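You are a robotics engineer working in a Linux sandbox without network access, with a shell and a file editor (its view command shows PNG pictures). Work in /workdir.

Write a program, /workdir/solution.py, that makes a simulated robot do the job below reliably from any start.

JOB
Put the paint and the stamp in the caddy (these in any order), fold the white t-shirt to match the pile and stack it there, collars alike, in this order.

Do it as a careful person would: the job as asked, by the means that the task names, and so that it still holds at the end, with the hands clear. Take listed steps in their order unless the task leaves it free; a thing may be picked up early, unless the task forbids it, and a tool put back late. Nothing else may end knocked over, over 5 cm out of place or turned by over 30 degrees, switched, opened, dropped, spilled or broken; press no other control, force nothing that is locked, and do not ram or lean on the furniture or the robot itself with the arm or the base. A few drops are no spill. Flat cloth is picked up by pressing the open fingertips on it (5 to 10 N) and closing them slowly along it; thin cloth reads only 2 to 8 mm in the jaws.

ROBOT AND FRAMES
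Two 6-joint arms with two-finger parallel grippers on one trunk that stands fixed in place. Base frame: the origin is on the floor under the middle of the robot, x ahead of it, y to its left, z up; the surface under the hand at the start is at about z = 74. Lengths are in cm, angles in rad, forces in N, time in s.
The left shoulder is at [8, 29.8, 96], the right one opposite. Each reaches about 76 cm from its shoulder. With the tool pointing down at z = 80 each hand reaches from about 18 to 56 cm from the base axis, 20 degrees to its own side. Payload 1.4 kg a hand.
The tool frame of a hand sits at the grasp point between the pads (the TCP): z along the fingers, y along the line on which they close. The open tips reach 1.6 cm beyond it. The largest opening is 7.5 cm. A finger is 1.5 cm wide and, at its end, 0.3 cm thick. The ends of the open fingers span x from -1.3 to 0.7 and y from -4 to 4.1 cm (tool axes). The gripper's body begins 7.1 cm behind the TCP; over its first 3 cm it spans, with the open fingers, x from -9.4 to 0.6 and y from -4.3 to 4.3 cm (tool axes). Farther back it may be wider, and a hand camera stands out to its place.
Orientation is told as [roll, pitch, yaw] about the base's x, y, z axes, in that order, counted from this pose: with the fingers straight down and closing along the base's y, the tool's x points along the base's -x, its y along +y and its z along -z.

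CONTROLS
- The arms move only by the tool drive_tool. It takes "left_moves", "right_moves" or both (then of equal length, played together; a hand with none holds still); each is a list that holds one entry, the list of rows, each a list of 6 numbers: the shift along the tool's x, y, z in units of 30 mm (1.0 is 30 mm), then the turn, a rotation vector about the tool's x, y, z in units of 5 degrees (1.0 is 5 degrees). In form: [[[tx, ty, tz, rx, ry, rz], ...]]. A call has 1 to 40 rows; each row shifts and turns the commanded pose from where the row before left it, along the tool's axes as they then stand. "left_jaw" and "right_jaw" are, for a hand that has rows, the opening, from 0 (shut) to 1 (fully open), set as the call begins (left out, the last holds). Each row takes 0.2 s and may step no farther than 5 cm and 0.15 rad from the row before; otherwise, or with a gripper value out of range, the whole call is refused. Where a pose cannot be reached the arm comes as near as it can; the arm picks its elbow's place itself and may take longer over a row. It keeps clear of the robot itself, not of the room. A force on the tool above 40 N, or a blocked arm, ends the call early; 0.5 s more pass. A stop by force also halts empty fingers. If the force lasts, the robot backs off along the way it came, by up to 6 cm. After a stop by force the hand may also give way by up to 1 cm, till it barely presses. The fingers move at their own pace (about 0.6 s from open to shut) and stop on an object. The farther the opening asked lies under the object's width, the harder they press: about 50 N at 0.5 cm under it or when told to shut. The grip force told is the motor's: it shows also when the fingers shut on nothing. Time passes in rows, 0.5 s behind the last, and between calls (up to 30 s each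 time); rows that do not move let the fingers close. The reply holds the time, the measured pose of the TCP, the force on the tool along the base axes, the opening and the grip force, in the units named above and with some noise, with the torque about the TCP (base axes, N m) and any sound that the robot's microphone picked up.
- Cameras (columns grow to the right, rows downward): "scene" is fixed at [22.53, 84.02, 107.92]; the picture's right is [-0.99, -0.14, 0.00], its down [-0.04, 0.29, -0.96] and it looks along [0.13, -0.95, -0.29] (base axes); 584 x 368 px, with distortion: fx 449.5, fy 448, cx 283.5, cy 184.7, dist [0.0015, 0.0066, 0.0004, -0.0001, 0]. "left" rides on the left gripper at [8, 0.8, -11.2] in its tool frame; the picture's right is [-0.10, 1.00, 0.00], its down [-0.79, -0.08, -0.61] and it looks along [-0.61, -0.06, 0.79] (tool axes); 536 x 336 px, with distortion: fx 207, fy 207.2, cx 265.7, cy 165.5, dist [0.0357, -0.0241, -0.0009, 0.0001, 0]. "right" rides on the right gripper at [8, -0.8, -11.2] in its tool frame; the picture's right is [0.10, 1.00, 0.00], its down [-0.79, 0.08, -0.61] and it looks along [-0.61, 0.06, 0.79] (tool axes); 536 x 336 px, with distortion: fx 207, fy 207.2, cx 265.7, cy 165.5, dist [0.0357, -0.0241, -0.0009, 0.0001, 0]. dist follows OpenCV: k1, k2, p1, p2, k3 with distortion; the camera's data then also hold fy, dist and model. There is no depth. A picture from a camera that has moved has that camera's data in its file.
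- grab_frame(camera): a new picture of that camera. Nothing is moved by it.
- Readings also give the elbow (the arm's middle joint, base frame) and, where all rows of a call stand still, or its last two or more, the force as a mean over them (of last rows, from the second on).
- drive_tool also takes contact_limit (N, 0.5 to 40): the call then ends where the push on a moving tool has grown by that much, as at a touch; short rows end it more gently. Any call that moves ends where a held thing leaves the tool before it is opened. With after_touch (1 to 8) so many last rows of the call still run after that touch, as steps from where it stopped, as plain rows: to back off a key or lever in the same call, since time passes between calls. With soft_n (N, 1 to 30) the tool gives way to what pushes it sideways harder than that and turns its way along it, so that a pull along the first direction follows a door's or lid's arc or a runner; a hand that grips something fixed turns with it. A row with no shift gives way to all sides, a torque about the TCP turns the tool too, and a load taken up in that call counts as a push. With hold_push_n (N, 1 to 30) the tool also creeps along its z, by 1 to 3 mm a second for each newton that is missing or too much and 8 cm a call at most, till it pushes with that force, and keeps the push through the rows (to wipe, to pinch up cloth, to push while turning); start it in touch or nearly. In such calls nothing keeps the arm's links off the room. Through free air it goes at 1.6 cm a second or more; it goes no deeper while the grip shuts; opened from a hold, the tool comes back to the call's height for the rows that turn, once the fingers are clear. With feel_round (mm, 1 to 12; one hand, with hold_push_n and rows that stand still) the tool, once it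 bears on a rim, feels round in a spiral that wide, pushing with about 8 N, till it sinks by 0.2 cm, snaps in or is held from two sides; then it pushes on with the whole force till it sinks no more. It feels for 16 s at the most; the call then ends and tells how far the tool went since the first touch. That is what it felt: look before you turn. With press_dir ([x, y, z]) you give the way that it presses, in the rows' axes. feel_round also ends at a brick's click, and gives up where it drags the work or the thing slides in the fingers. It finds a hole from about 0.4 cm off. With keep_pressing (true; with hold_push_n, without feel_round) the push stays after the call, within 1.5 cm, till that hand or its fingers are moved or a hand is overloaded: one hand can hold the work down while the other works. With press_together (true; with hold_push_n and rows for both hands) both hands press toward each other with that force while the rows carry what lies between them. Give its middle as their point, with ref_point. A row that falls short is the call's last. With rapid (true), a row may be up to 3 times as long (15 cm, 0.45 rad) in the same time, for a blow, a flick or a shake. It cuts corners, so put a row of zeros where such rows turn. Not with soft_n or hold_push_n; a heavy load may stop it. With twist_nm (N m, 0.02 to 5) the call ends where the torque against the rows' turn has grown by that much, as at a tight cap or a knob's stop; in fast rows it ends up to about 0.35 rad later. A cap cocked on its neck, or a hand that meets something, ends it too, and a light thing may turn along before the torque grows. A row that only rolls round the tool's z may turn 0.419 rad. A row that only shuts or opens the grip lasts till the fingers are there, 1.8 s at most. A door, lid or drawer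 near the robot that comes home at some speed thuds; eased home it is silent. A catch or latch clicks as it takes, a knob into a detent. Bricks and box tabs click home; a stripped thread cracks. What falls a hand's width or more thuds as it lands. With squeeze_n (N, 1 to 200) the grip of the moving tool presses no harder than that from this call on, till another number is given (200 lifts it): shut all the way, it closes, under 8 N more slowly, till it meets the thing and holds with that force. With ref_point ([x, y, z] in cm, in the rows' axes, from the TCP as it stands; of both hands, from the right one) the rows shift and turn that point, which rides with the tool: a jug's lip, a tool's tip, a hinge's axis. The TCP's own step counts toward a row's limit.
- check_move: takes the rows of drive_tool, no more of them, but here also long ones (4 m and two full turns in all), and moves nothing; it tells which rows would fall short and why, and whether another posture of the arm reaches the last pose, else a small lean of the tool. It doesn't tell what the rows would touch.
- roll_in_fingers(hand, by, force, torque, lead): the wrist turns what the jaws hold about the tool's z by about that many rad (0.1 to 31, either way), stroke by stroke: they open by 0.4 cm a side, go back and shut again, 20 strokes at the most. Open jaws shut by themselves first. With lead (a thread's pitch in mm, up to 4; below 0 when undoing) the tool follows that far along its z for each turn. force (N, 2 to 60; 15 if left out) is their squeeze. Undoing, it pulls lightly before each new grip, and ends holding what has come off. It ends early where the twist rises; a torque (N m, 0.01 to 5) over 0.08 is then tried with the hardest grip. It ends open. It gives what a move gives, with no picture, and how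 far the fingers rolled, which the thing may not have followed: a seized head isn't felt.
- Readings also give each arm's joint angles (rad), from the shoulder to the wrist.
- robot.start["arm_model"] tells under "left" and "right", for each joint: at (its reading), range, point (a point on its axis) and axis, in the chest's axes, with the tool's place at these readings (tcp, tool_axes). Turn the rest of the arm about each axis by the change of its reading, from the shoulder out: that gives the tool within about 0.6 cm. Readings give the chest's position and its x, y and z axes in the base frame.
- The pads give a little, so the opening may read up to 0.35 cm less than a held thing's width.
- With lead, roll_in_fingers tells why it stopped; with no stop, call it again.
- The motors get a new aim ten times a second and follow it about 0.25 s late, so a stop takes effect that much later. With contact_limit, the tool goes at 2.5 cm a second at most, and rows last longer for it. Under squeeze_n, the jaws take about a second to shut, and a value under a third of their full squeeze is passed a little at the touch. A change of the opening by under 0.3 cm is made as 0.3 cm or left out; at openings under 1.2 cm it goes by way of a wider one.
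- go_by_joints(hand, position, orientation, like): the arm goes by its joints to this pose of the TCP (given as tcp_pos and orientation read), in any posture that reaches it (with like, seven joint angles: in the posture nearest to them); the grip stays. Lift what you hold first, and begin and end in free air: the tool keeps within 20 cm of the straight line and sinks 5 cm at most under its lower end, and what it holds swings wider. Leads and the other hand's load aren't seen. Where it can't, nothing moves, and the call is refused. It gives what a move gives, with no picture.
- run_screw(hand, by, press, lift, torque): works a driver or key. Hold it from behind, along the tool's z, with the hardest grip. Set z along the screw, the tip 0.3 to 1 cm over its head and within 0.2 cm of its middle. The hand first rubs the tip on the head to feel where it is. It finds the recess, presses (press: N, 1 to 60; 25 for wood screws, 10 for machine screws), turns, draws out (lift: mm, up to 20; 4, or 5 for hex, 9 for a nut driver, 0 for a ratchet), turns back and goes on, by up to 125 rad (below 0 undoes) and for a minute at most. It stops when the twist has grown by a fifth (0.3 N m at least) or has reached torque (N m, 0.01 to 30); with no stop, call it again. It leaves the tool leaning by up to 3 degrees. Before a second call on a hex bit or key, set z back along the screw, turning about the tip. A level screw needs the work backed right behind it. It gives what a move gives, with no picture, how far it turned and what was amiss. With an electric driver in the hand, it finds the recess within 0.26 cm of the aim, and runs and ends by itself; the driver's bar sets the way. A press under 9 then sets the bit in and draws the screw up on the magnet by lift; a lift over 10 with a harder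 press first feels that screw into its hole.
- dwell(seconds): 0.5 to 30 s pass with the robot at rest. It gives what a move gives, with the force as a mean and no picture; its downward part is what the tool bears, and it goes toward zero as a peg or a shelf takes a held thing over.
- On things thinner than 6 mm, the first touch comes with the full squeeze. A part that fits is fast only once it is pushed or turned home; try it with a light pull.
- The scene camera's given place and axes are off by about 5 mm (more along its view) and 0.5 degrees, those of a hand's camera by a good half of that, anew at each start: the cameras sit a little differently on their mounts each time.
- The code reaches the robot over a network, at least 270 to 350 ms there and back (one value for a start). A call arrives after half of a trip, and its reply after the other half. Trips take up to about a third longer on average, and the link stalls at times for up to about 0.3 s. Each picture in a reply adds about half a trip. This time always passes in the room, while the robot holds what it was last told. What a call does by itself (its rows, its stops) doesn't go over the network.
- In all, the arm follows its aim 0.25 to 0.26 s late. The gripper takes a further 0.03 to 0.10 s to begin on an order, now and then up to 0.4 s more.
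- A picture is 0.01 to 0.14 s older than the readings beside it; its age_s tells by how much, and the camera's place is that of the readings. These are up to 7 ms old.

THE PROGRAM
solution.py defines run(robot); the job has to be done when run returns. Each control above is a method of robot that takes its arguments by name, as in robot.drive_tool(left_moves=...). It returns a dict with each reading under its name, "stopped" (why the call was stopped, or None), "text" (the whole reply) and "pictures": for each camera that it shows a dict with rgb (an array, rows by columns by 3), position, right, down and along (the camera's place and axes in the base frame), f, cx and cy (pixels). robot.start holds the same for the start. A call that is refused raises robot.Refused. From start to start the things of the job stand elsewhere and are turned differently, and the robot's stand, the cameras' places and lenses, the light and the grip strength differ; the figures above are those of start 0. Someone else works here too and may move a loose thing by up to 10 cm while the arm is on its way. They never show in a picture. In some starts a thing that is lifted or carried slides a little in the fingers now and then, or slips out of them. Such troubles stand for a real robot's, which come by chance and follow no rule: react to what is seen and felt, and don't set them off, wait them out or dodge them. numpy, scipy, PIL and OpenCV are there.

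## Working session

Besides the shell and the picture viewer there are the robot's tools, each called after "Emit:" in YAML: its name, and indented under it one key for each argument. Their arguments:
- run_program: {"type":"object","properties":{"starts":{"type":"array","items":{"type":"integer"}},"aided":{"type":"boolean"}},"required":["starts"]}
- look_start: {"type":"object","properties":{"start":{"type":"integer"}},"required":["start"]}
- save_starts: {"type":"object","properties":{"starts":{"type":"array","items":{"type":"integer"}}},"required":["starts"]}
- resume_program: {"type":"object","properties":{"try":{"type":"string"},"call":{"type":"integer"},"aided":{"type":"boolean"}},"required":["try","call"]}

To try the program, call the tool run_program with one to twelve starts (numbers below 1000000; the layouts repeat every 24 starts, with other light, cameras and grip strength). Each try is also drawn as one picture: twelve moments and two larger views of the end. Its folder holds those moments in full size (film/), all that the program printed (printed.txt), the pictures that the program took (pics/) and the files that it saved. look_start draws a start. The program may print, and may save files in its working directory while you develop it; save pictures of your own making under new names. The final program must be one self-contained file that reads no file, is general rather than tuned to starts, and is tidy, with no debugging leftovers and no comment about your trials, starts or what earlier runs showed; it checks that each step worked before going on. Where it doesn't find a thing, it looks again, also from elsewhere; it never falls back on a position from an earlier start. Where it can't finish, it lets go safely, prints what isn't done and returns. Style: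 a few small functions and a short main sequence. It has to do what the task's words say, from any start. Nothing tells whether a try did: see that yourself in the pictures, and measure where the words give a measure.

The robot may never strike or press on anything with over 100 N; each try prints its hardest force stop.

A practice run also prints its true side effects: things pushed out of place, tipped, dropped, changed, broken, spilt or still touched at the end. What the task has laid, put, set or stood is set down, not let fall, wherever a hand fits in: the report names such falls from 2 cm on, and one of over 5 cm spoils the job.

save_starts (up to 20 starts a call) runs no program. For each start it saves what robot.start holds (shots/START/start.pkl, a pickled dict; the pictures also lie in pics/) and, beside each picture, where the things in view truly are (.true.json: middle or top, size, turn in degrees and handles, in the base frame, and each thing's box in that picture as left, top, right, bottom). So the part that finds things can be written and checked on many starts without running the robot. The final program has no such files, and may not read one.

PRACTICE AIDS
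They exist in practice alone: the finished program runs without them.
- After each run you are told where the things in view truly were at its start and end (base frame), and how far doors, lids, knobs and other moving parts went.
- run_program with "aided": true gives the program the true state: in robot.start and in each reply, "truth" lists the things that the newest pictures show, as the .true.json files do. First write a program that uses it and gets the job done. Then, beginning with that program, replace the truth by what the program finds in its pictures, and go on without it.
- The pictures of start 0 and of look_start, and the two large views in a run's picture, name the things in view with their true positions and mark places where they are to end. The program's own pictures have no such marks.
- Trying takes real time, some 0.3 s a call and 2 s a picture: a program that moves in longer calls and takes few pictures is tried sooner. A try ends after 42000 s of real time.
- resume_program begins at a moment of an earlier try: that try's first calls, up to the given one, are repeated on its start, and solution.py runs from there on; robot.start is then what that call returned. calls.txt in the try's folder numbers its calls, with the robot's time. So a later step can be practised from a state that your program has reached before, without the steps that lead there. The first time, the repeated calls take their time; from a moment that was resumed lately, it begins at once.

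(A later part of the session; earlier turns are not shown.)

View /workdir/dev/v.png

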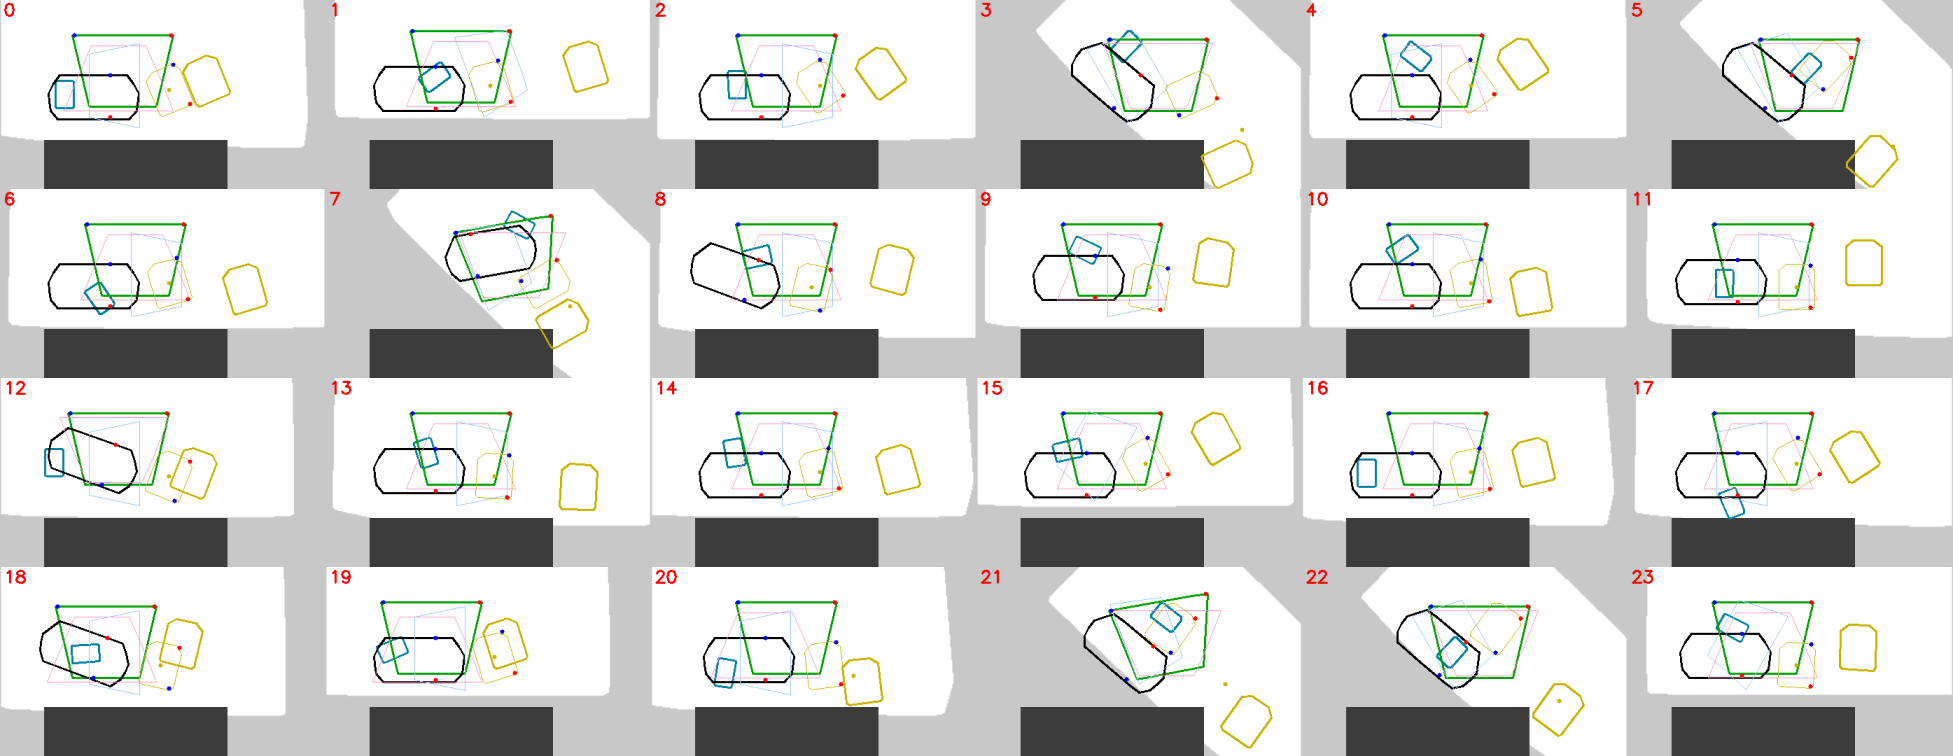

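```bash
cd /workdir/dev && wc -l p?_*.py && cat p1_geom.py p3_rig.py
```

```text
  143 p1_geom.py
  255 p2_vision.py
  242 p3_rig.py
   30 p4_survey.py
  157 p5_things.py
  154 p6_stow.py
  163 p7_cloth.py
  118 p8_shirt.py
  194 p9_plan.py
  159 pa_move.py
  216 pb_fold.py
   44 pc_main.py
 1875 total
"""Put the paint and the stamp in the caddy, then fold the white t-shirt and stack it on the pile.

Lengths are in cm.  "World" poses lie in a frame that is calibrated on the grain of the table;
"read" poses are those that the robot reports and is steered by.
"""
from contextlib import contextmanager, suppress
from itertools import permutations, product

import cv2
import numpy as np
from scipy import ndimage
from scipy.optimize import least_squares, minimize
from scipy.spatial import cKDTree
from scipy.spatial.distance import cdist
from scipy.spatial.transform import Rotation

HANDS = ("left", "right")
TABLE = 74.0
UP = np.array([0.0, 0.0, 1.0])


class Failed(Exception):
    """A step that could not be done."""


class Missed(Exception):
    """A go at something that went wrong and may be repeated."""


# ---------------------------------------------------------------- geometry and the arms

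BASE = {"left": np.array([6.0, 30.0, 96.0]), "right": np.array([6.0, -30.0, 96.0])}
UPPER, FORE, WRIST, KINK = 26.4, 25.22, 7.39, 0.2403
TOOL = np.array([4.39, 0.0, 16.65])
DOWN = np.diag([-1.0, 1.0, -1.0])
TIP = 1.6


def other(hand):
    return HANDS[hand == "left"]


def unit(v):
    return np.asarray(v, float) / (np.linalg.norm(v) + 1e-12)


def way(angle):
    return np.array([np.cos(angle), np.sin(angle)])


def heading(v):
    return float(np.arctan2(v[1], v[0]))


def perp(v):
    return np.array([-v[1], v[0]])


def wrap(angle):
    return (angle + np.pi) % (2 * np.pi) - np.pi


def at(xy, height):
    return np.array([xy[0], xy[1], TABLE + height])


def turn(vector):
    return cv2.Rodrigues(np.asarray(vector, float))[0]


class Site:
    """A frame on the table, or an array of them."""

    def __init__(self, origin, angle):
        self.origin, self.angle = np.asarray(origin, float), angle
        self.ahead = np.stack([np.cos(angle), np.sin(angle)], -1)
        self.aside = self.ahead[..., ::-1] * [-1, 1]

    def __call__(self, ahead, aside):
        return self.origin + ahead * self.ahead + aside * self.aside

    def __getitem__(self, index):
        return Site(self.origin[index], self.angle[index])

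    def local(self, xy):
        return np.stack([(xy - self.origin) @ self.ahead, (xy - self.origin) @ self.aside], -1)

    def ends(self, ahead, half):
        """Places for both hands on a line across it: the left one `half` to the side, the right one opposite."""
        return {"left": self(ahead, half), "right": self(ahead, -half)}


def azimuth(hand, p):
    p = np.asarray(p)
    return np.arctan2(p[..., 1] - BASE[hand][1], p[..., 0] - BASE[hand][0])


def attitude(yaw, tilt=0.0, toward=None):
    """Tool axes: fingers down and turned by yaw, their tips swung by tilt toward a heading."""
    axis = -perp(way(yaw if toward is None else toward))
    return turn(np.r_[axis, 0] * tilt) @ turn(UP * yaw) @ DOWN


def joints(hand, p, R):
    """The joint angles of a pose, and how far inside their ranges they lie."""
    w = p - R @ TOOL - BASE[hand]
    swing = heading(w)
    M = turn(-UP * swing) @ R
    side, pitch = np.arcsin(np.clip(M[1, 2], -1, 1)), np.arctan2(M[0, 2], -M[2, 2])
    r, h = np.hypot(w[0], w[1]) - 2 - WRIST * np.sin(pitch), w[2] + WRIST * np.cos(pitch)
    span = np.hypot(r, h)
    bend = np.arccos(np.clip((span ** 2 - UPPER ** 2 - FORE ** 2) / (2 * UPPER * FORE), -1, 1))
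    lift = np.arctan2(r, h) - np.arctan2(FORE * np.sin(bend), UPPER + FORE * np.cos(bend))
    nod = np.pi - pitch - lift - bend - KINK
    roll = heading(np.array([-np.cos(pitch), 0, -np.sin(pitch)]) @ M)
    room = min((UPPER + FORE - span) / 12, lift + 1.536, 2.059 - lift, 2.6 - bend,
               1.536 - abs(nod), 1.536 - abs(side), 2.059 - abs(roll))
    return np.array([swing, lift, bend, nod, side, roll]), room


def chain(hand, q):
    """Shoulder, elbow, wrist, hand and TCP of an arm, and the tool's axes."""
    swing, lift, bend, nod, side, roll = q
    pitch = np.pi - nod - lift - bend - KINK
    steps = [(2, np.pi / 2), (UPPER, lift), (FORE, lift + bend), (WRIST, np.pi - pitch)]
    Z = turn(UP * swing)
    points = BASE[hand] + np.cumsum([[n * np.sin(a), 0, n * np.cos(a)] for n, a in steps], 0) @ Z.T
    R = Z @ turn([0, -pitch, 0]) @ turn([side, 0, 0]) @ turn([0, 0, roll]) @ DOWN
    return np.vstack([points, points[-1] + R @ TOOL]), R


# Expected sizes of an arm's errors: joint offsets, sag, shift of its base, camera mount.
ERROR_SIZE = np.array([.015, .01, .01, .06, .06, .06] + [.015, .015, .015, .01] + [2.5, 2.5, 1.]
                      + [.005] * 3 + [.25] * 3)


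def corrected(hand, pose, error, q=None):
    """Where a read pose truly lies, given the arm's errors."""
    q = joints(hand, *pose)[0] if q is None else q
    fore, pitch = np.sin(q[1] + q[2]), np.sin(q[1] + q[2] + q[3] + KINK)
    sag = error[6:10] * [np.sin(q[1]) + 0.6 * fore, fore, pitch, np.sin(q[5])]
    (read, read_axes), (true, true_axes) = chain(hand, q), chain(hand, q + error[:6] + np.r_[0, sag, 0])
    return pose[0] + true[-1] - read[-1] + error[10:13], true_axes @ read_axes.T @ pose[1]


# ---------------------------------------------------------------- moving

# Balls (x, y, z, radius) that cover the parts of an arm, each in the axes of its part.
LINKS = [np.linspace([0, 0, 6, 5.2], [0, 0, 28, 5.2], 5),
         np.vstack([np.linspace([-7.5, 0, 2.5, 4.6], [0.8, 0, 24, 4.0], 7)]
                   + [np.linspace([-4.8, y, 1.2, 2.7], [-2.1, y / 4, 11.3, 2.7], 4) for y in (-8, 8)]),
         np.array([(0, -1.1, 1, 4), (0, 1.1, 1, 4), (-6.3, 0, 5, 3.4), (-6.7, 0, 7.8, 3.4)])]
PALM = np.array([(-4.4, 0, z, 3.1) for z in (-19.6, -15.5, -11.5)] + [(8.4, 0, -12, 1.8), (4, 0, -12.5, 1.3)]
                + [(x, y, -6.9, 1.5) for x in (-8.2, -1.6) for y in (-5.1, -1.7, 1.7, 5.1)])
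FINGER = np.array([(-0.2, 0.3, 1.2, 0.9), (-1.8, 0.4, -1.2, 1.3), (-4.5, 0.8, -3.3, 1.3), (-7.8, 1.2, -5.2, 1.2),
                   (-0.4, 1.4, -4.6, 1.4)])


def arm_balls(hand, pose, opening):
    """The balls of an arm at a pose: those of its links, of its palm, and last those of its fingers."""
    q = joints(hand, *pose)[0]
    finger = FINGER + [0, opening / 2, 0, 0]
    frames = [turn(UP * q[0]) @ turn([0, angle, 0]) for angle in (q[1], q[1] + q[2], q[1:4].sum() + KINK)] + [pose[1]]
    parts = LINKS + [np.vstack([PALM, finger, finger * [1, -1, 1, 1]])]
    return np.vstack([np.column_stack([origin + balls[:, :3] @ axes.T, balls[:, 3]])
                      for origin, axes, balls in zip([*chain(hand, q)[0][:3], pose[0]], frames, parts)])


class Rig:
    """The robot, steered by world poses: pairs of a TCP and the tool's axes."""

    def __init__(self, robot):
        self.robot, self.now = robot, robot.start
        self.error = {h: np.zeros(len(ERROR_SIZE)) for h in HANDS}
        self.cast = {h: np.zeros(2) for h in HANDS}
        self.aim = {h: self.read(h) for h in HANDS}
        self.table, self.shirt, self.things, self.obstacles = None, None, {}, {}
        self.mounts = {h: View(self, h, robot.start["pictures"][h]).mount[0] for h in HANDS}

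    def note(self, thing):
        self.things[thing.kind], self.obstacles[thing.kind.name] = thing, thing.posts()
        return thing

    @contextmanager
    def ignoring(self, *names):
        """Leave some obstacles out of account for a while."""
        hidden = {name: self.obstacles.pop(name) for name in names if name in self.obstacles}
        try:
            yield
        finally:
            self.obstacles = hidden | self.obstacles

    def read(self, hand):
        R = Rotation.from_euler("xyz", self.now[hand + "_orientation"]).as_matrix() @ DOWN
        return np.array(self.now[hand + "_tcp_pos"], float), R

    def pose(self, hand):
        return corrected(hand, self.read(hand), self.error[hand])

    def opening(self, hand):
        return self.now[hand + "_opening"]

    def as_read(self, hand, pose):
        p, R = pose
        for _ in range(3):
            q, Q = corrected(hand, (p, R), self.error[hand])
            p, R = p + pose[0] - q, pose[1] @ Q.T @ R
        return p, R

    def stance(self, hand, pose, opening):
        """The arm's balls at a pose, and its room: above zero where it's clear of its shelf, the table and the things."""
        p, R = corrected(hand, pose, self.error[hand])
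        read = 2 * pose[0] - p, pose[1] @ R.T @ pose[1]
        room, balls = joints(hand, *read)[1], arm_balls(hand, read, opening)
        lower = balls[len(LINKS[0]):]
        gaps = np.linalg.norm(np.maximum(np.abs(lower[:, :3]) - [16.6, 43.7, 87], 0), axis=1)
        xy, height = (lower[:, :2] + pose[0][:2] - read[0][:2]), lower[:, 2] + pose[0][2] - read[0][2] - TABLE
        gaps = np.minimum(gaps, np.where((lower[:, :3] - read[0]) @ read[1][:, 2] < -4, height - 0.5, np.inf))
        for posts in self.obstacles.values():
            aside = np.maximum(cdist(xy, posts[:, :2]) - posts[:, 2], 0)
            gaps = np.minimum(gaps, np.hypot(aside, np.maximum(height[:, None] - posts[:, 3], 0)).min(1) - 0.5)
        return min(room, (gaps - lower[:, 3] - 0.5).min() / 10), balls

    def room(self, hand, pose, opening=4.5):
        return self.stance(hand, pose, opening)[0]

    def look(self, hand):
        """A picture, taken again if the arm had not yet come to rest."""
        for _ in range(3):
            view = View(self, hand, self.robot.grab_frame(camera=hand)["pictures"][hand])
            if np.linalg.norm(view.mount[0] - self.mounts[hand]) < 0.3:
                break
            self.now = self.robot.dwell(seconds=0.5)
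        return view

    def drive(self, paths, jaws=None, pressing=False, **options):
        """Play lists of read poses, one row for each; tell whether they ran to their end."""
        count = max(map(len, paths.values()))
        options.update({h + "_jaw": float(np.clip(width / 7.5, 0, 1)) for h, width in (jaws or {}).items()})
        for first in range(0, count, 40):
            for hand, path in paths.items():
                rows = []
                for k in range(first, min(first + 40, count)):
                    (p, R), (q, Q) = self.aim[hand], path[min(k, len(path) - 1)]
                    spin = Rotation.from_matrix(R.T @ Q).as_rotvec(degrees=True)
                    rows.append(np.r_[R.T @ (q - p) / 3, spin / 5].tolist())
                    self.aim[hand] = q, Q
                options[hand + "_moves"] = [rows]
            self.now = self.robot.drive_tool(**options)
            whole = not self.now["stopped"] and "out of reach" not in self.now["text"]
            for hand in paths:
                if not whole or "hold_push_n" in options:
                    self.aim[hand] = self.read(hand)
                elif not pressing:
                    self.aim[hand] = between(self.aim[hand], self.read(hand), 0.4)
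            if not whole:
                return False
        return True

    def move(self, goals, step=3.0, swing=0.12, hold=0, **options):
        """Take hands in step through their lists of world poses, along straight lines."""
        legs = {h: [self.aim[h]] + [self.as_read(h, pose) for pose in poses] for h, poses in goals.items()}
        paths = {h: [] for h in goals}
        for k in range(min(map(len, legs.values())) - 1):
            rows = max(rows_for(leg[k], leg[k + 1], step, swing) for leg in legs.values())
            for hand, leg in legs.items():
                paths[hand] += [between(leg[k], leg[k + 1], (i + 1) / rows) for i in range(rows)]
        return self.drive({h: path + path[-1:] * hold for h, path in paths.items()}, **options)

    def travel(self, goals, height=13.0, **options):
        """Take empty hands to world poses by their joints, over whatever stands on the table."""
        paths = {}
        for hand, goal in goals.items():
            stops = [self.aim[hand], self.as_read(hand, goal)]
            for end, where in ((stops[0], 1), (stops[-1], -1)):
                if end[0][2] < TABLE + height and np.linalg.norm((stops[0][0] - stops[-1][0])[:2]) > 3:
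                    stops.insert(where, raised(hand, end, TABLE + height))
            paths[hand] = sum((by_joints(hand, a, b) for a, b in zip(stops, stops[1:])), [])
        if len(paths) == 2:
            orders = [paths] + [{h: paths[h], other(h): [self.aim[other(h)]] * len(paths[h]) + paths[other(h)]} for h in HANDS]
            paths = min(orders, key=crowding)
        return self.drive(paths, **options)

    def settle(self, goals, within=0.25):
        """Make up for what friction holds the hands back by."""
        for _ in range(2):
            off = {h: [goal] for h, goal in goals.items() if np.linalg.norm(self.pose(h)[0] - goal[0]) > within}
            if not off:
                return
            self.aim.update({h: self.read(h) for h in off})
            self.move(off)

    def grip(self, jaws, rows=3, **options):
        return self.drive({h: [self.aim[h]] * rows for h in jaws}, jaws, pressing=True, **options)


def gaps_between(left, right):
    """The gap between the two arms, for each set of balls of the left one and each of the right."""
    left, right = np.array(left), np.array(right)
    spans = cdist(left[..., :3].reshape(-1, 3), right[..., :3].reshape(-1, 3)).reshape(left.shape[:2] + right.shape[:2])
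    return (spans - left[0, :, 3, None, None] - right[0, :, 3]).min((1, 3))


def apart(poses, opening=7.5):
    return gaps_between(*[[arm_balls(h, poses[h], opening)] for h in HANDS])[0, 0]


def crowding(paths):
    """By how much, summed over the rows of two paths, the arms come nearer to each other than is comfortable."""
    return sum(max(0, 7 - apart({h: path[min(k, len(path) - 1)] for h, path in paths.items()})) ** 2
               for k in range(max(map(len, paths.values()))))


def choose(rig, options, opening):
    """From each hand's list of (cost, pose): the poses that are best together, and the least room they leave."""
    rooms, costs, balls, poses = [], [], [], []
    for hand in sorted(options):
        found = [(*rig.stance(hand, pose, opening), cost, pose) for cost, pose in options[hand]]
        found = sorted(found, key=lambda o: o[2] - min(o[0], 0.1))[:50]
        for column, values in zip((rooms, balls, costs, poses), zip(*found)):
            column.append(values)
    rooms, costs = list(np.meshgrid(*rooms, indexing="ij")), np.meshgrid(*costs, indexing="ij")
    if len(options) == 2:
        rooms.append((gaps_between(*balls) - 1) / 35)
    worth = np.minimum(rooms, 0.1).sum(0) + 3 * np.minimum(rooms, 0.02).sum(0) - np.sum(costs, 0)
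    best = np.unravel_index(np.argmax(worth), worth.shape)
    return {h: found[k] for h, found, k in zip(sorted(options), poses, best)}, np.min(rooms, 0)[best]


def between(a, b, share):
    spin = Rotation.from_matrix(a[1].T @ b[1]).as_rotvec()
    return a[0] + share * (b[0] - a[0]), a[1] @ turn(share * spin)


def rows_for(a, b, step, swing):
    angle = Rotation.from_matrix(a[1].T @ b[1]).magnitude()
    return max(1, int(np.ceil(max(np.linalg.norm(b[0] - a[0]) / step, angle / swing))))


def raised(hand, pose, z):
    """A pose straight above another, leaning outward as far as the arm needs for it."""
    p = np.array([*pose[0][:2], z])
    axis = np.r_[-perp(way(azimuth(hand, p))), 0]
    poses = [(p, turn(axis * lean) @ pose[1]) for lean in np.arange(0, 0.9, 0.05)]
    return next((pose for pose in poses if joints(hand, *pose)[1] > 0.03), poses[-1])


def by_joints(hand, a, b):
    """Rows from one pose to another along which the joints turn evenly."""
    qa, qb = joints(hand, *a)[0], joints(hand, *b)[0]
    if rows_for(a, b, 20, 0.5) == 1:
        rows = rows_for(a, b, 4, 0.14)
        return [between(a, b, (i + 1) / rows) for i in range(rows)]
    for rows in range(rows_for(a, b, 4.5, 0.14), 200):
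        path = [a] + [(p[-1], R) for p, R in (chain(hand, q) for q in np.linspace(qa, qb, rows + 1)[1:-1])] + [b]
        path = [(np.array([*p[:2], max(p[2], min(a[0][2], b[0][2]))]), R) for p, R in path]
        if all(rows_for(s, t, 4.8, 0.145) == 1 for s, t in zip(path, path[1:])):
            return path[1:]
    raise Failed("no way for the arm")


def outlook(hand, swing, radius, height, yaw=0.0, tilt=0.0):
    """A pose given round an arm's base, in degrees that count toward the robot's middle."""
    swing, yaw = np.radians([swing, swing + yaw]) * (1 if hand == "right" else -1)
    return at(BASE[hand][:2] + radius * way(swing), height), attitude(yaw, np.radians(tilt), swing)


def vantage(rig, hand, xy, distance=32.0, twist=0.0):
    """The pose from which a hand's camera looks most steeply down on a place, or None."""
    bearing = azimuth(hand, xy)
    for tilt in np.arange(-0.3, 1.0, 0.08):
        for share in (1.0, 0.85):
            R = attitude(bearing + twist, tilt, bearing)
            p = at(xy, 0) - R @ (distance * share * np.array([-0.29, 0, 0.96]) + [8, 0, -11.2])
            if p[2] > TABLE + 12.5 and rig.room(hand, (p, R), 7.5) > 0.09:
                return p, R
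    return None


def nearer(xy):
    return "left" if xy[1] > 0 else "right"


def parked(hand):
    return outlook(hand, -35, 24, 26)
```

```bash
cd /workdir/dev && cat p7_cloth.py p8_shirt.py
```

```text
# ---------------------------------------------------------------- handling cloth

STIFFNESS = np.array([9000.0, 9000.0, 3000.0])


def tips_at(xy, height, R):
    """The pose that has the lowest point of the shut fingertips at a height over a place."""
    return at(xy, height + 0.8 * abs(R[2, 0])) - R @ [-0.3, 0, TIP], R


def tips(rig, hand):
    p, R = rig.pose(hand)
    return p + R @ [-0.3, 0, TIP] - (TABLE + 0.8 * abs(R[2, 0])) * UP


def ground(rig, xy):
    """The height of what lies under a place: the pile or the table."""
    return PILE.height * (np.abs(rig.things[PILE].site.local(xy)) < [11.3, 9.3]).all()


def pressed(hand, pose, force):
    """The aim at which the soft joints push straight down with a force at a read pose."""
    q = joints(hand, *pose)[0]
    links, R = chain(hand, q)
    levers = (pose[0] - links[:3])[:, :2] @ way(q[0])
    bent, bent_axes = chain(hand, q + np.r_[0, force * levers / STIFFNESS, 0, 0])
    return pose[0] + bent[-1] - links[-1], bent_axes @ R.T @ pose[1]


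def pinch_options(rig, hand, xy, yaw, leeway):
    """Cost and pose of pinches with level fingertips at a yaw or, less gladly, its opposite, give or take a leeway."""
    options = []
    for off, back in product(np.linspace(-leeway, leeway, 1 + 2 * int(leeway / 0.24)), (0, np.pi)):
        twist = abs(wrap(yaw + back + off - azimuth(hand, xy)))
        options += [(0.01 * twist + 0.04 * (back + abs(off) + abs(tilt - 0.3)),
                     tips_at(xy, ground(rig, xy) + 2, attitude(yaw + back + off, tilt)))
                    for tilt in np.arange(-0.48, 0.85, 0.12) if twist < 2.2]
    return options


def plan_corners(rig, corners):
    """For each hand's corner (place, heading) the place and tool axes of the best pinch; and the room that they leave."""
    poses, room = choose(rig, {h: pinch_options(rig, h, xy, easier_yaw(h, xy, xy, yaw, 0)[0], 1.0)
                               for h, (xy, yaw) in corners.items()}, 4.0)
    return {h: (xy, poses[h][1]) for h, (xy, yaw) in corners.items()}, room


def plan_line(rig, places, goals, yaw):
    """The same for a line with a place for each hand, with the wrists set for carrying it to goals."""
    turned = bearing_of(goals) - bearing_of(places)
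    poses, room = choose(rig, {h: pinch_options(rig, h, xy, easier_yaw(h, xy, goals[h], yaw, turned)[0], 0.3)
                               for h, xy in places.items()}, 4.5)
    return {h: (xy, poses[h][1]) for h, xy in places.items()}, room


def bearing_of(places):
    """The heading of the line from the right hand's place to the left one's, counted from straight across."""
    line = places["left"] - places["right"]
    return np.arctan2(-line[..., 0], line[..., 1])


def easier_yaw(hand, start, end, yaw, turned):
    """Of a yaw and its opposite, the one that twists a wrist less on a way along which it is turned; and how much."""
    change = turned - azimuth(hand, end) + azimuth(hand, start)
    midway = wrap(2 * (yaw - azimuth(hand, start)) + change) / 2
    return azimuth(hand, start) + midway - change / 2, abs(midway) + abs(change) / 2


def expect(rig, places, within):
    for hand, place in places.items():
        if np.linalg.norm(tips(rig, hand) - place) > within:
            raise Missed(f"the {hand} hand fell short")


def press_on(rig, spots, width, force=6.0):
    """Set open fingertips down; spots hold a place and tool axes for each hand."""
    def poses(height):
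        return {h: tips_at(xy, ground(rig, xy) + height, R) for h, (xy, R) in spots.items()}

    idle = {h: parked(h) for h in HANDS if h not in spots and not holding(rig, h)}
    rig.travel(poses(3.5) | idle, jaws={h: width for h in spots})
    expect(rig, {h: [*xy, ground(rig, xy) + 3.5] for h, (xy, R) in spots.items()}, 2.5)
    rig.move({h: [pose] for h, pose in poses(2).items()}, step=2.5)
    touch = {h: rig.as_read(h, pose) for h, pose in poses(0).items()}
    rig.drive({h: [between(rig.aim[h], p, 0.5), p] + [pressed(h, p, force * k / 3) for k in (1, 2, 3)]
               for h, p in touch.items()}, pressing=True)


def pinch(rig, spots, width=3.5):
    """Press open fingertips on cloth, shut them and lift a little; a hand that comes up empty presses again, harder."""
    for force in (6.0, 9.0):
        press_on(rig, spots, width, force)
        rig.grip({h: 0 for h in spots}, rows=1, **squeeze())
        rig.move({h: [tips_at(xy, ground(rig, xy) + 2.5, R)] for h, (xy, R) in spots.items()}, step=1.2,
                 jaws={h: 0 for h in spots})
        spots = {h: spot for h, spot in spots.items() if not holding(rig, h)}
        if not spots:
            return
    raise Missed("a pinch is empty")


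def holding(rig, hand):
    return 0.05 < rig.opening(hand) < 2.0


def span(rig):
    return np.linalg.norm(tips(rig, "left") - tips(rig, "right"))


def twist_of(hand, pose):
    """How far a tool is turned about its own axis from its arm's heading."""
    across = perp(way(azimuth(hand, pose[0]))) @ (pose[1] @ DOWN)[:2]
    return float(np.arctan2(across[0], across[1]))


def carrying_options(hand, point, twist, lean):
    """Cost and pose of ways to have the fingertips at a point (x, y, height), leaning outward as wished."""
    bearing = azimuth(hand, point)
    return [(0.03 * abs(tilt - lean) + 0.15 * abs(roll),
             tips_at(point, point[2], turn(np.r_[way(bearing), 0] * roll) @ attitude(bearing + twist, tilt, bearing)))
            for tilt in np.arange(-0.6, 1.9, 0.1) for roll in (0, -0.3, 0.3)]


def sweep(rig, paths, yaws=None, lean=0.3, step=3.5, within=5.0, **options):
    """Carry what the hands hold along paths of (x, y, height), in step, turning them to some yaws on the way."""
    paths = {h: np.vstack([tips(rig, h), path]) for h, path in paths.items()}
    lengths = np.max([np.linalg.norm(np.diff(path, axis=0), axis=1) for path in paths.values()], 0)
    marks = np.r_[0, np.cumsum(lengths)]
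    first = {h: twist_of(h, rig.pose(h)) for h in paths}
    last = {h: np.clip(wrap(yaws[h] - azimuth(h, paths[h][-1])) if yaws else first[h], -1.8, 1.8) for h in paths}
    stops = []
    for s in np.concatenate([np.linspace(a, b, 2 + int((b - a) / 12))[1:] for a, b in zip(marks, marks[1:])]):
        poses, room = choose(rig, {h: carrying_options(h, [np.interp(s, marks, c) for c in path.T],
                                                       first[h] + s / marks[-1] * (last[h] - first[h]), lean)
                                   for h, path in paths.items()}, 2.0)
        stops.append(poses)
        if room < 0.03: log('   stop', room, len(poses) > 1 and apart(poses), *[p[0] for p in poses.values()]) #DEV
    rig.move({h: [poses[h] for poses in stops] for h in paths}, step=step, swing=0.14, **options)
    expect(rig, {h: path[-1] for h, path in paths.items()}, within)
    if not all(holding(rig, h) for h in paths):
        raise Missed("the cloth has slipped out")


def lay(rig, site, half, path, yaws=None, **options):
    """Carry the line of cloth between the hands till it lies across a site, and along a path of (ahead, height) there."""
    now = {h: tips(rig, h) for h in HANDS}
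    first, turned = bearing_of(now), bearing_of(site.ends(0, half)) - bearing_of(now)
    start, goal = (now["left"] + now["right"]) / 2, np.r_[site(path[0][0], 0), path[0][1]]
    stops = []
    for share in np.linspace(0, 1, 2 + int(max(abs(turned) / 0.4, np.linalg.norm(goal - start) / 15)))[1:]:
        middle = start + [share, share, share ** 0.5 if goal[2] > start[2] else share] * (goal - start)
        width = span(rig) / 2 + share ** 0.5 * (abs(half) - span(rig) / 2)
        stops.append((Site(middle[:2], first + share * turned).ends(0, width), middle[2]))
    stops += [(site.ends(ahead, half), height) for ahead, height in path[1:]]
    yaws = yaws or {h: twist_of(h, rig.pose(h)) + azimuth(h, now[h]) + turned for h in HANDS}
    sweep(rig, {h: [(*places[h], height) for places, height in stops] for h in HANDS}, yaws, pressing=True, **options)


def let_go(rig, hands, width=3.5):
    rig.grip({h: width for h in hands}, rows=1, squeeze_n=200)
    rig.move({h: [raised(h, rig.pose(h), min(rig.pose(h)[0][2] + rise, TABLE + 50)) for rise in (2, 8)] for h in hands})


# ---------------------------------------------------------------- seeing the shirt

class Sight:
    """The shirt from above."""

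    def __init__(self, rig, views, near, height=0.5):
        self.views, self.grid = views, Grid(np.array(near[:2]) - 42, np.array(near[:2]) + 42, 0.25)
        self.hues, self.seen = from_above(views, self.grid, height)
        self.on_table = rig.table.grid.value(rig.table.inside, self.grid.xy) > 0.3
        cloth = white(self.hues) & (self.seen > 0) & self.on_table
        plain = largest(self.grid.closed(self.grid.opened(cloth, 0.5), 0.75))
        dotted = self.grid.opened(self.grid.closed(cloth & convex(plain), 1.25), 1.0)
        self.mask = ndimage.binary_fill_holes(largest(plain | dotted))
        self.cells = self.grid.xy[self.mask]
        self.area = len(self.cells) * self.grid.cell ** 2
        self.middle = self.cells.mean(0) if self.area else np.array(near[:2])

    def blind_spot(self):
        """The middle of the largest patch on or beside the shirt that no picture shows well."""
        blind = (self.grid.distance(self.mask) < 2) & (self.seen < 0.011) & self.on_table & (self.grid.xy[..., 0] > 18)
        blind = largest(blind)
        return self.grid.xy[blind].mean(0) if blind.sum() * self.grid.cell ** 2 > 3 else None

    def hull(self):
        return cv2.approxPolyDP(cv2.convexHull(self.cells.astype(np.float32)), 1.8, True)[:, 0].astype(float)

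    def corner(self, direction, inset=1.9):
        """Where to pinch the corner that sticks out farthest in a direction, and the heading in which it points."""
        if not self.area:
            raise Missed("no cloth where it was expected")
        far = self.cells @ direction
        tip = self.cells[(far > far.max() - 0.3) & (np.linalg.norm(self.cells - self.cells[np.argmax(far)], axis=1) < 3)].mean(0)
        outward = unit(tip - self.cells[np.linalg.norm(self.cells - tip, axis=1) < 4.5].mean(0))
        return tip - inset * outward, heading(outward)

    def sharpness(self, xy, radius=5.0):
        """The share of the surroundings of a place that isn't cloth."""
        return 1 - (np.linalg.norm(self.cells - xy, axis=1) < radius).sum() * (self.grid.cell / radius) ** 2 / np.pi

    def emblem(self):
        """The middle of the print on the chest; None if it doesn't show."""
        spots = printed(self.grid, self.hues, self.mask)
        return spots.mean(0) if len(spots) * self.grid.cell ** 2 > 5 else None

    def extent(self, site, aside):
        """From where to where ahead the shirt reaches, along a line that runs to the side of a site."""
        ahead, beside = site.local(self.cells).T
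        ahead = ahead[abs(beside - aside) < 0.6]
        return (ahead.min(), ahead.max()) if len(ahead) else (0.0, 0.0)

    def sides(self, site, levels):
        """The same across a site, at some distances ahead."""
        return np.array([self.extent(Site(site.origin, site.angle + np.pi / 2), -ahead) for ahead in levels])


def see_shirt(rig, near, height=0.5):
    """Take pictures until the whole shirt has been seen."""
    views, spot = [], near
    for twist in (0.0, 0.0, 0.7, -0.7, 0.0, 1.2, -1.2):
        hand = nearer(spot)
        pose = vantage(rig, hand, spot, 36, twist)
        if pose is not None:
            rig.travel({hand: pose, other(hand): parked(other(hand))}, jaws={hand: 7.5})
            views.append(rig.look(hand))
        sight = Sight(rig, views, near, height)
        spot = sight.blind_spot()
        if spot is None:
            break
    return sight


def find_shirt(rig):
    """See the shirt where it was left, or else look for it all over the table."""
    for _ in range(3):
        near, sight = rig.shirt, see_shirt(rig, rig.shirt)
        rig.shirt = sight.middle if sight.area > 120 else largest_white(rig, tour(rig)).mean(0)
        if sight.area > 120 and np.linalg.norm(sight.middle - near) < 16:
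            return sight
    raise Failed("the shirt was not found")


def largest_white(rig, views):
    """The places of the table that the largest white thing covers."""
    grid = rig.table.grid
    hues, seen = from_above(views, grid, 2)
    cells = grid.xy[largest(grid.opened(white(hues) & (seen > 0) & (rig.table.inside > 1), 1.5))]
    if not len(cells):
        raise Failed("the shirt was not found")
    return cells


def body_of(sight):
    """The likeliest frame at the middle of the hem that faces the collar, and its flaw: under 1 if the shirt lies open."""
    hull, levels, found = sight.hull(), np.arange(7, 20, 2.0), [(None, np.inf)]
    for site in [Site((a + b) / 2, heading(perp(b - a))) for a, b in zip(hull, np.roll(hull, -1, 0)) if np.linalg.norm(b - a) > 16]:
        for _ in range(3):
            site = Site(site(np.median([sight.extent(site, b)[0] for b in range(-9, 10, 3)]), 0), site.angle)
            slope, offset = np.polyfit(levels, sight.sides(site, levels).mean(1), 1)
            site = Site(site(0, offset), site.angle + np.arctan(slope))
        widths, sleeves = np.diff(sight.sides(site, levels)), np.abs(sight.sides(site, range(22, 44))).max(0)
        hems, tops = np.transpose([sight.extent(site, b) for b in (-8, -4, 0, 4, 8)])
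        found.append((site, max(np.abs(widths - 31).max() / 2.5, np.ptp(hems) / 2.5, (31.5 - tops.min()) / 2.5, (20 - sleeves.min()) / 3)))
    return min(found, key=lambda option: option[1])


def loose_corners(sight):
    """For a shirt that lies folded once: the corner that is likely a sleeve, the apex, and 1 if the first is the left one
    as seen from the hem, else -1.  None for a heap."""
    hull = sight.hull()
    a, b = max(zip(hull, np.roll(hull, -1, 0)), key=lambda side: np.linalg.norm(side[1] - side[0]))
    base = Site((a + b) / 2, heading(perp(b - a)))
    tops, ends = ({side: sight.corner(unit(side * base.aside + lead * base.ahead)) for side in (1, -1)} for lead in (1.7, 0.25))
    hem = max(ends, key=lambda side: base.local(tops[side][0])[0] + 10 * sight.sharpness(ends[side][0], 14))
    if np.linalg.norm(b - a) > 34 and base.local(tops[hem][0])[0] > 14 and np.linalg.norm(tops[hem][0] - ends[-hem][0]) > 20:
        return ends[-hem], tops[hem], -hem
    return None
```

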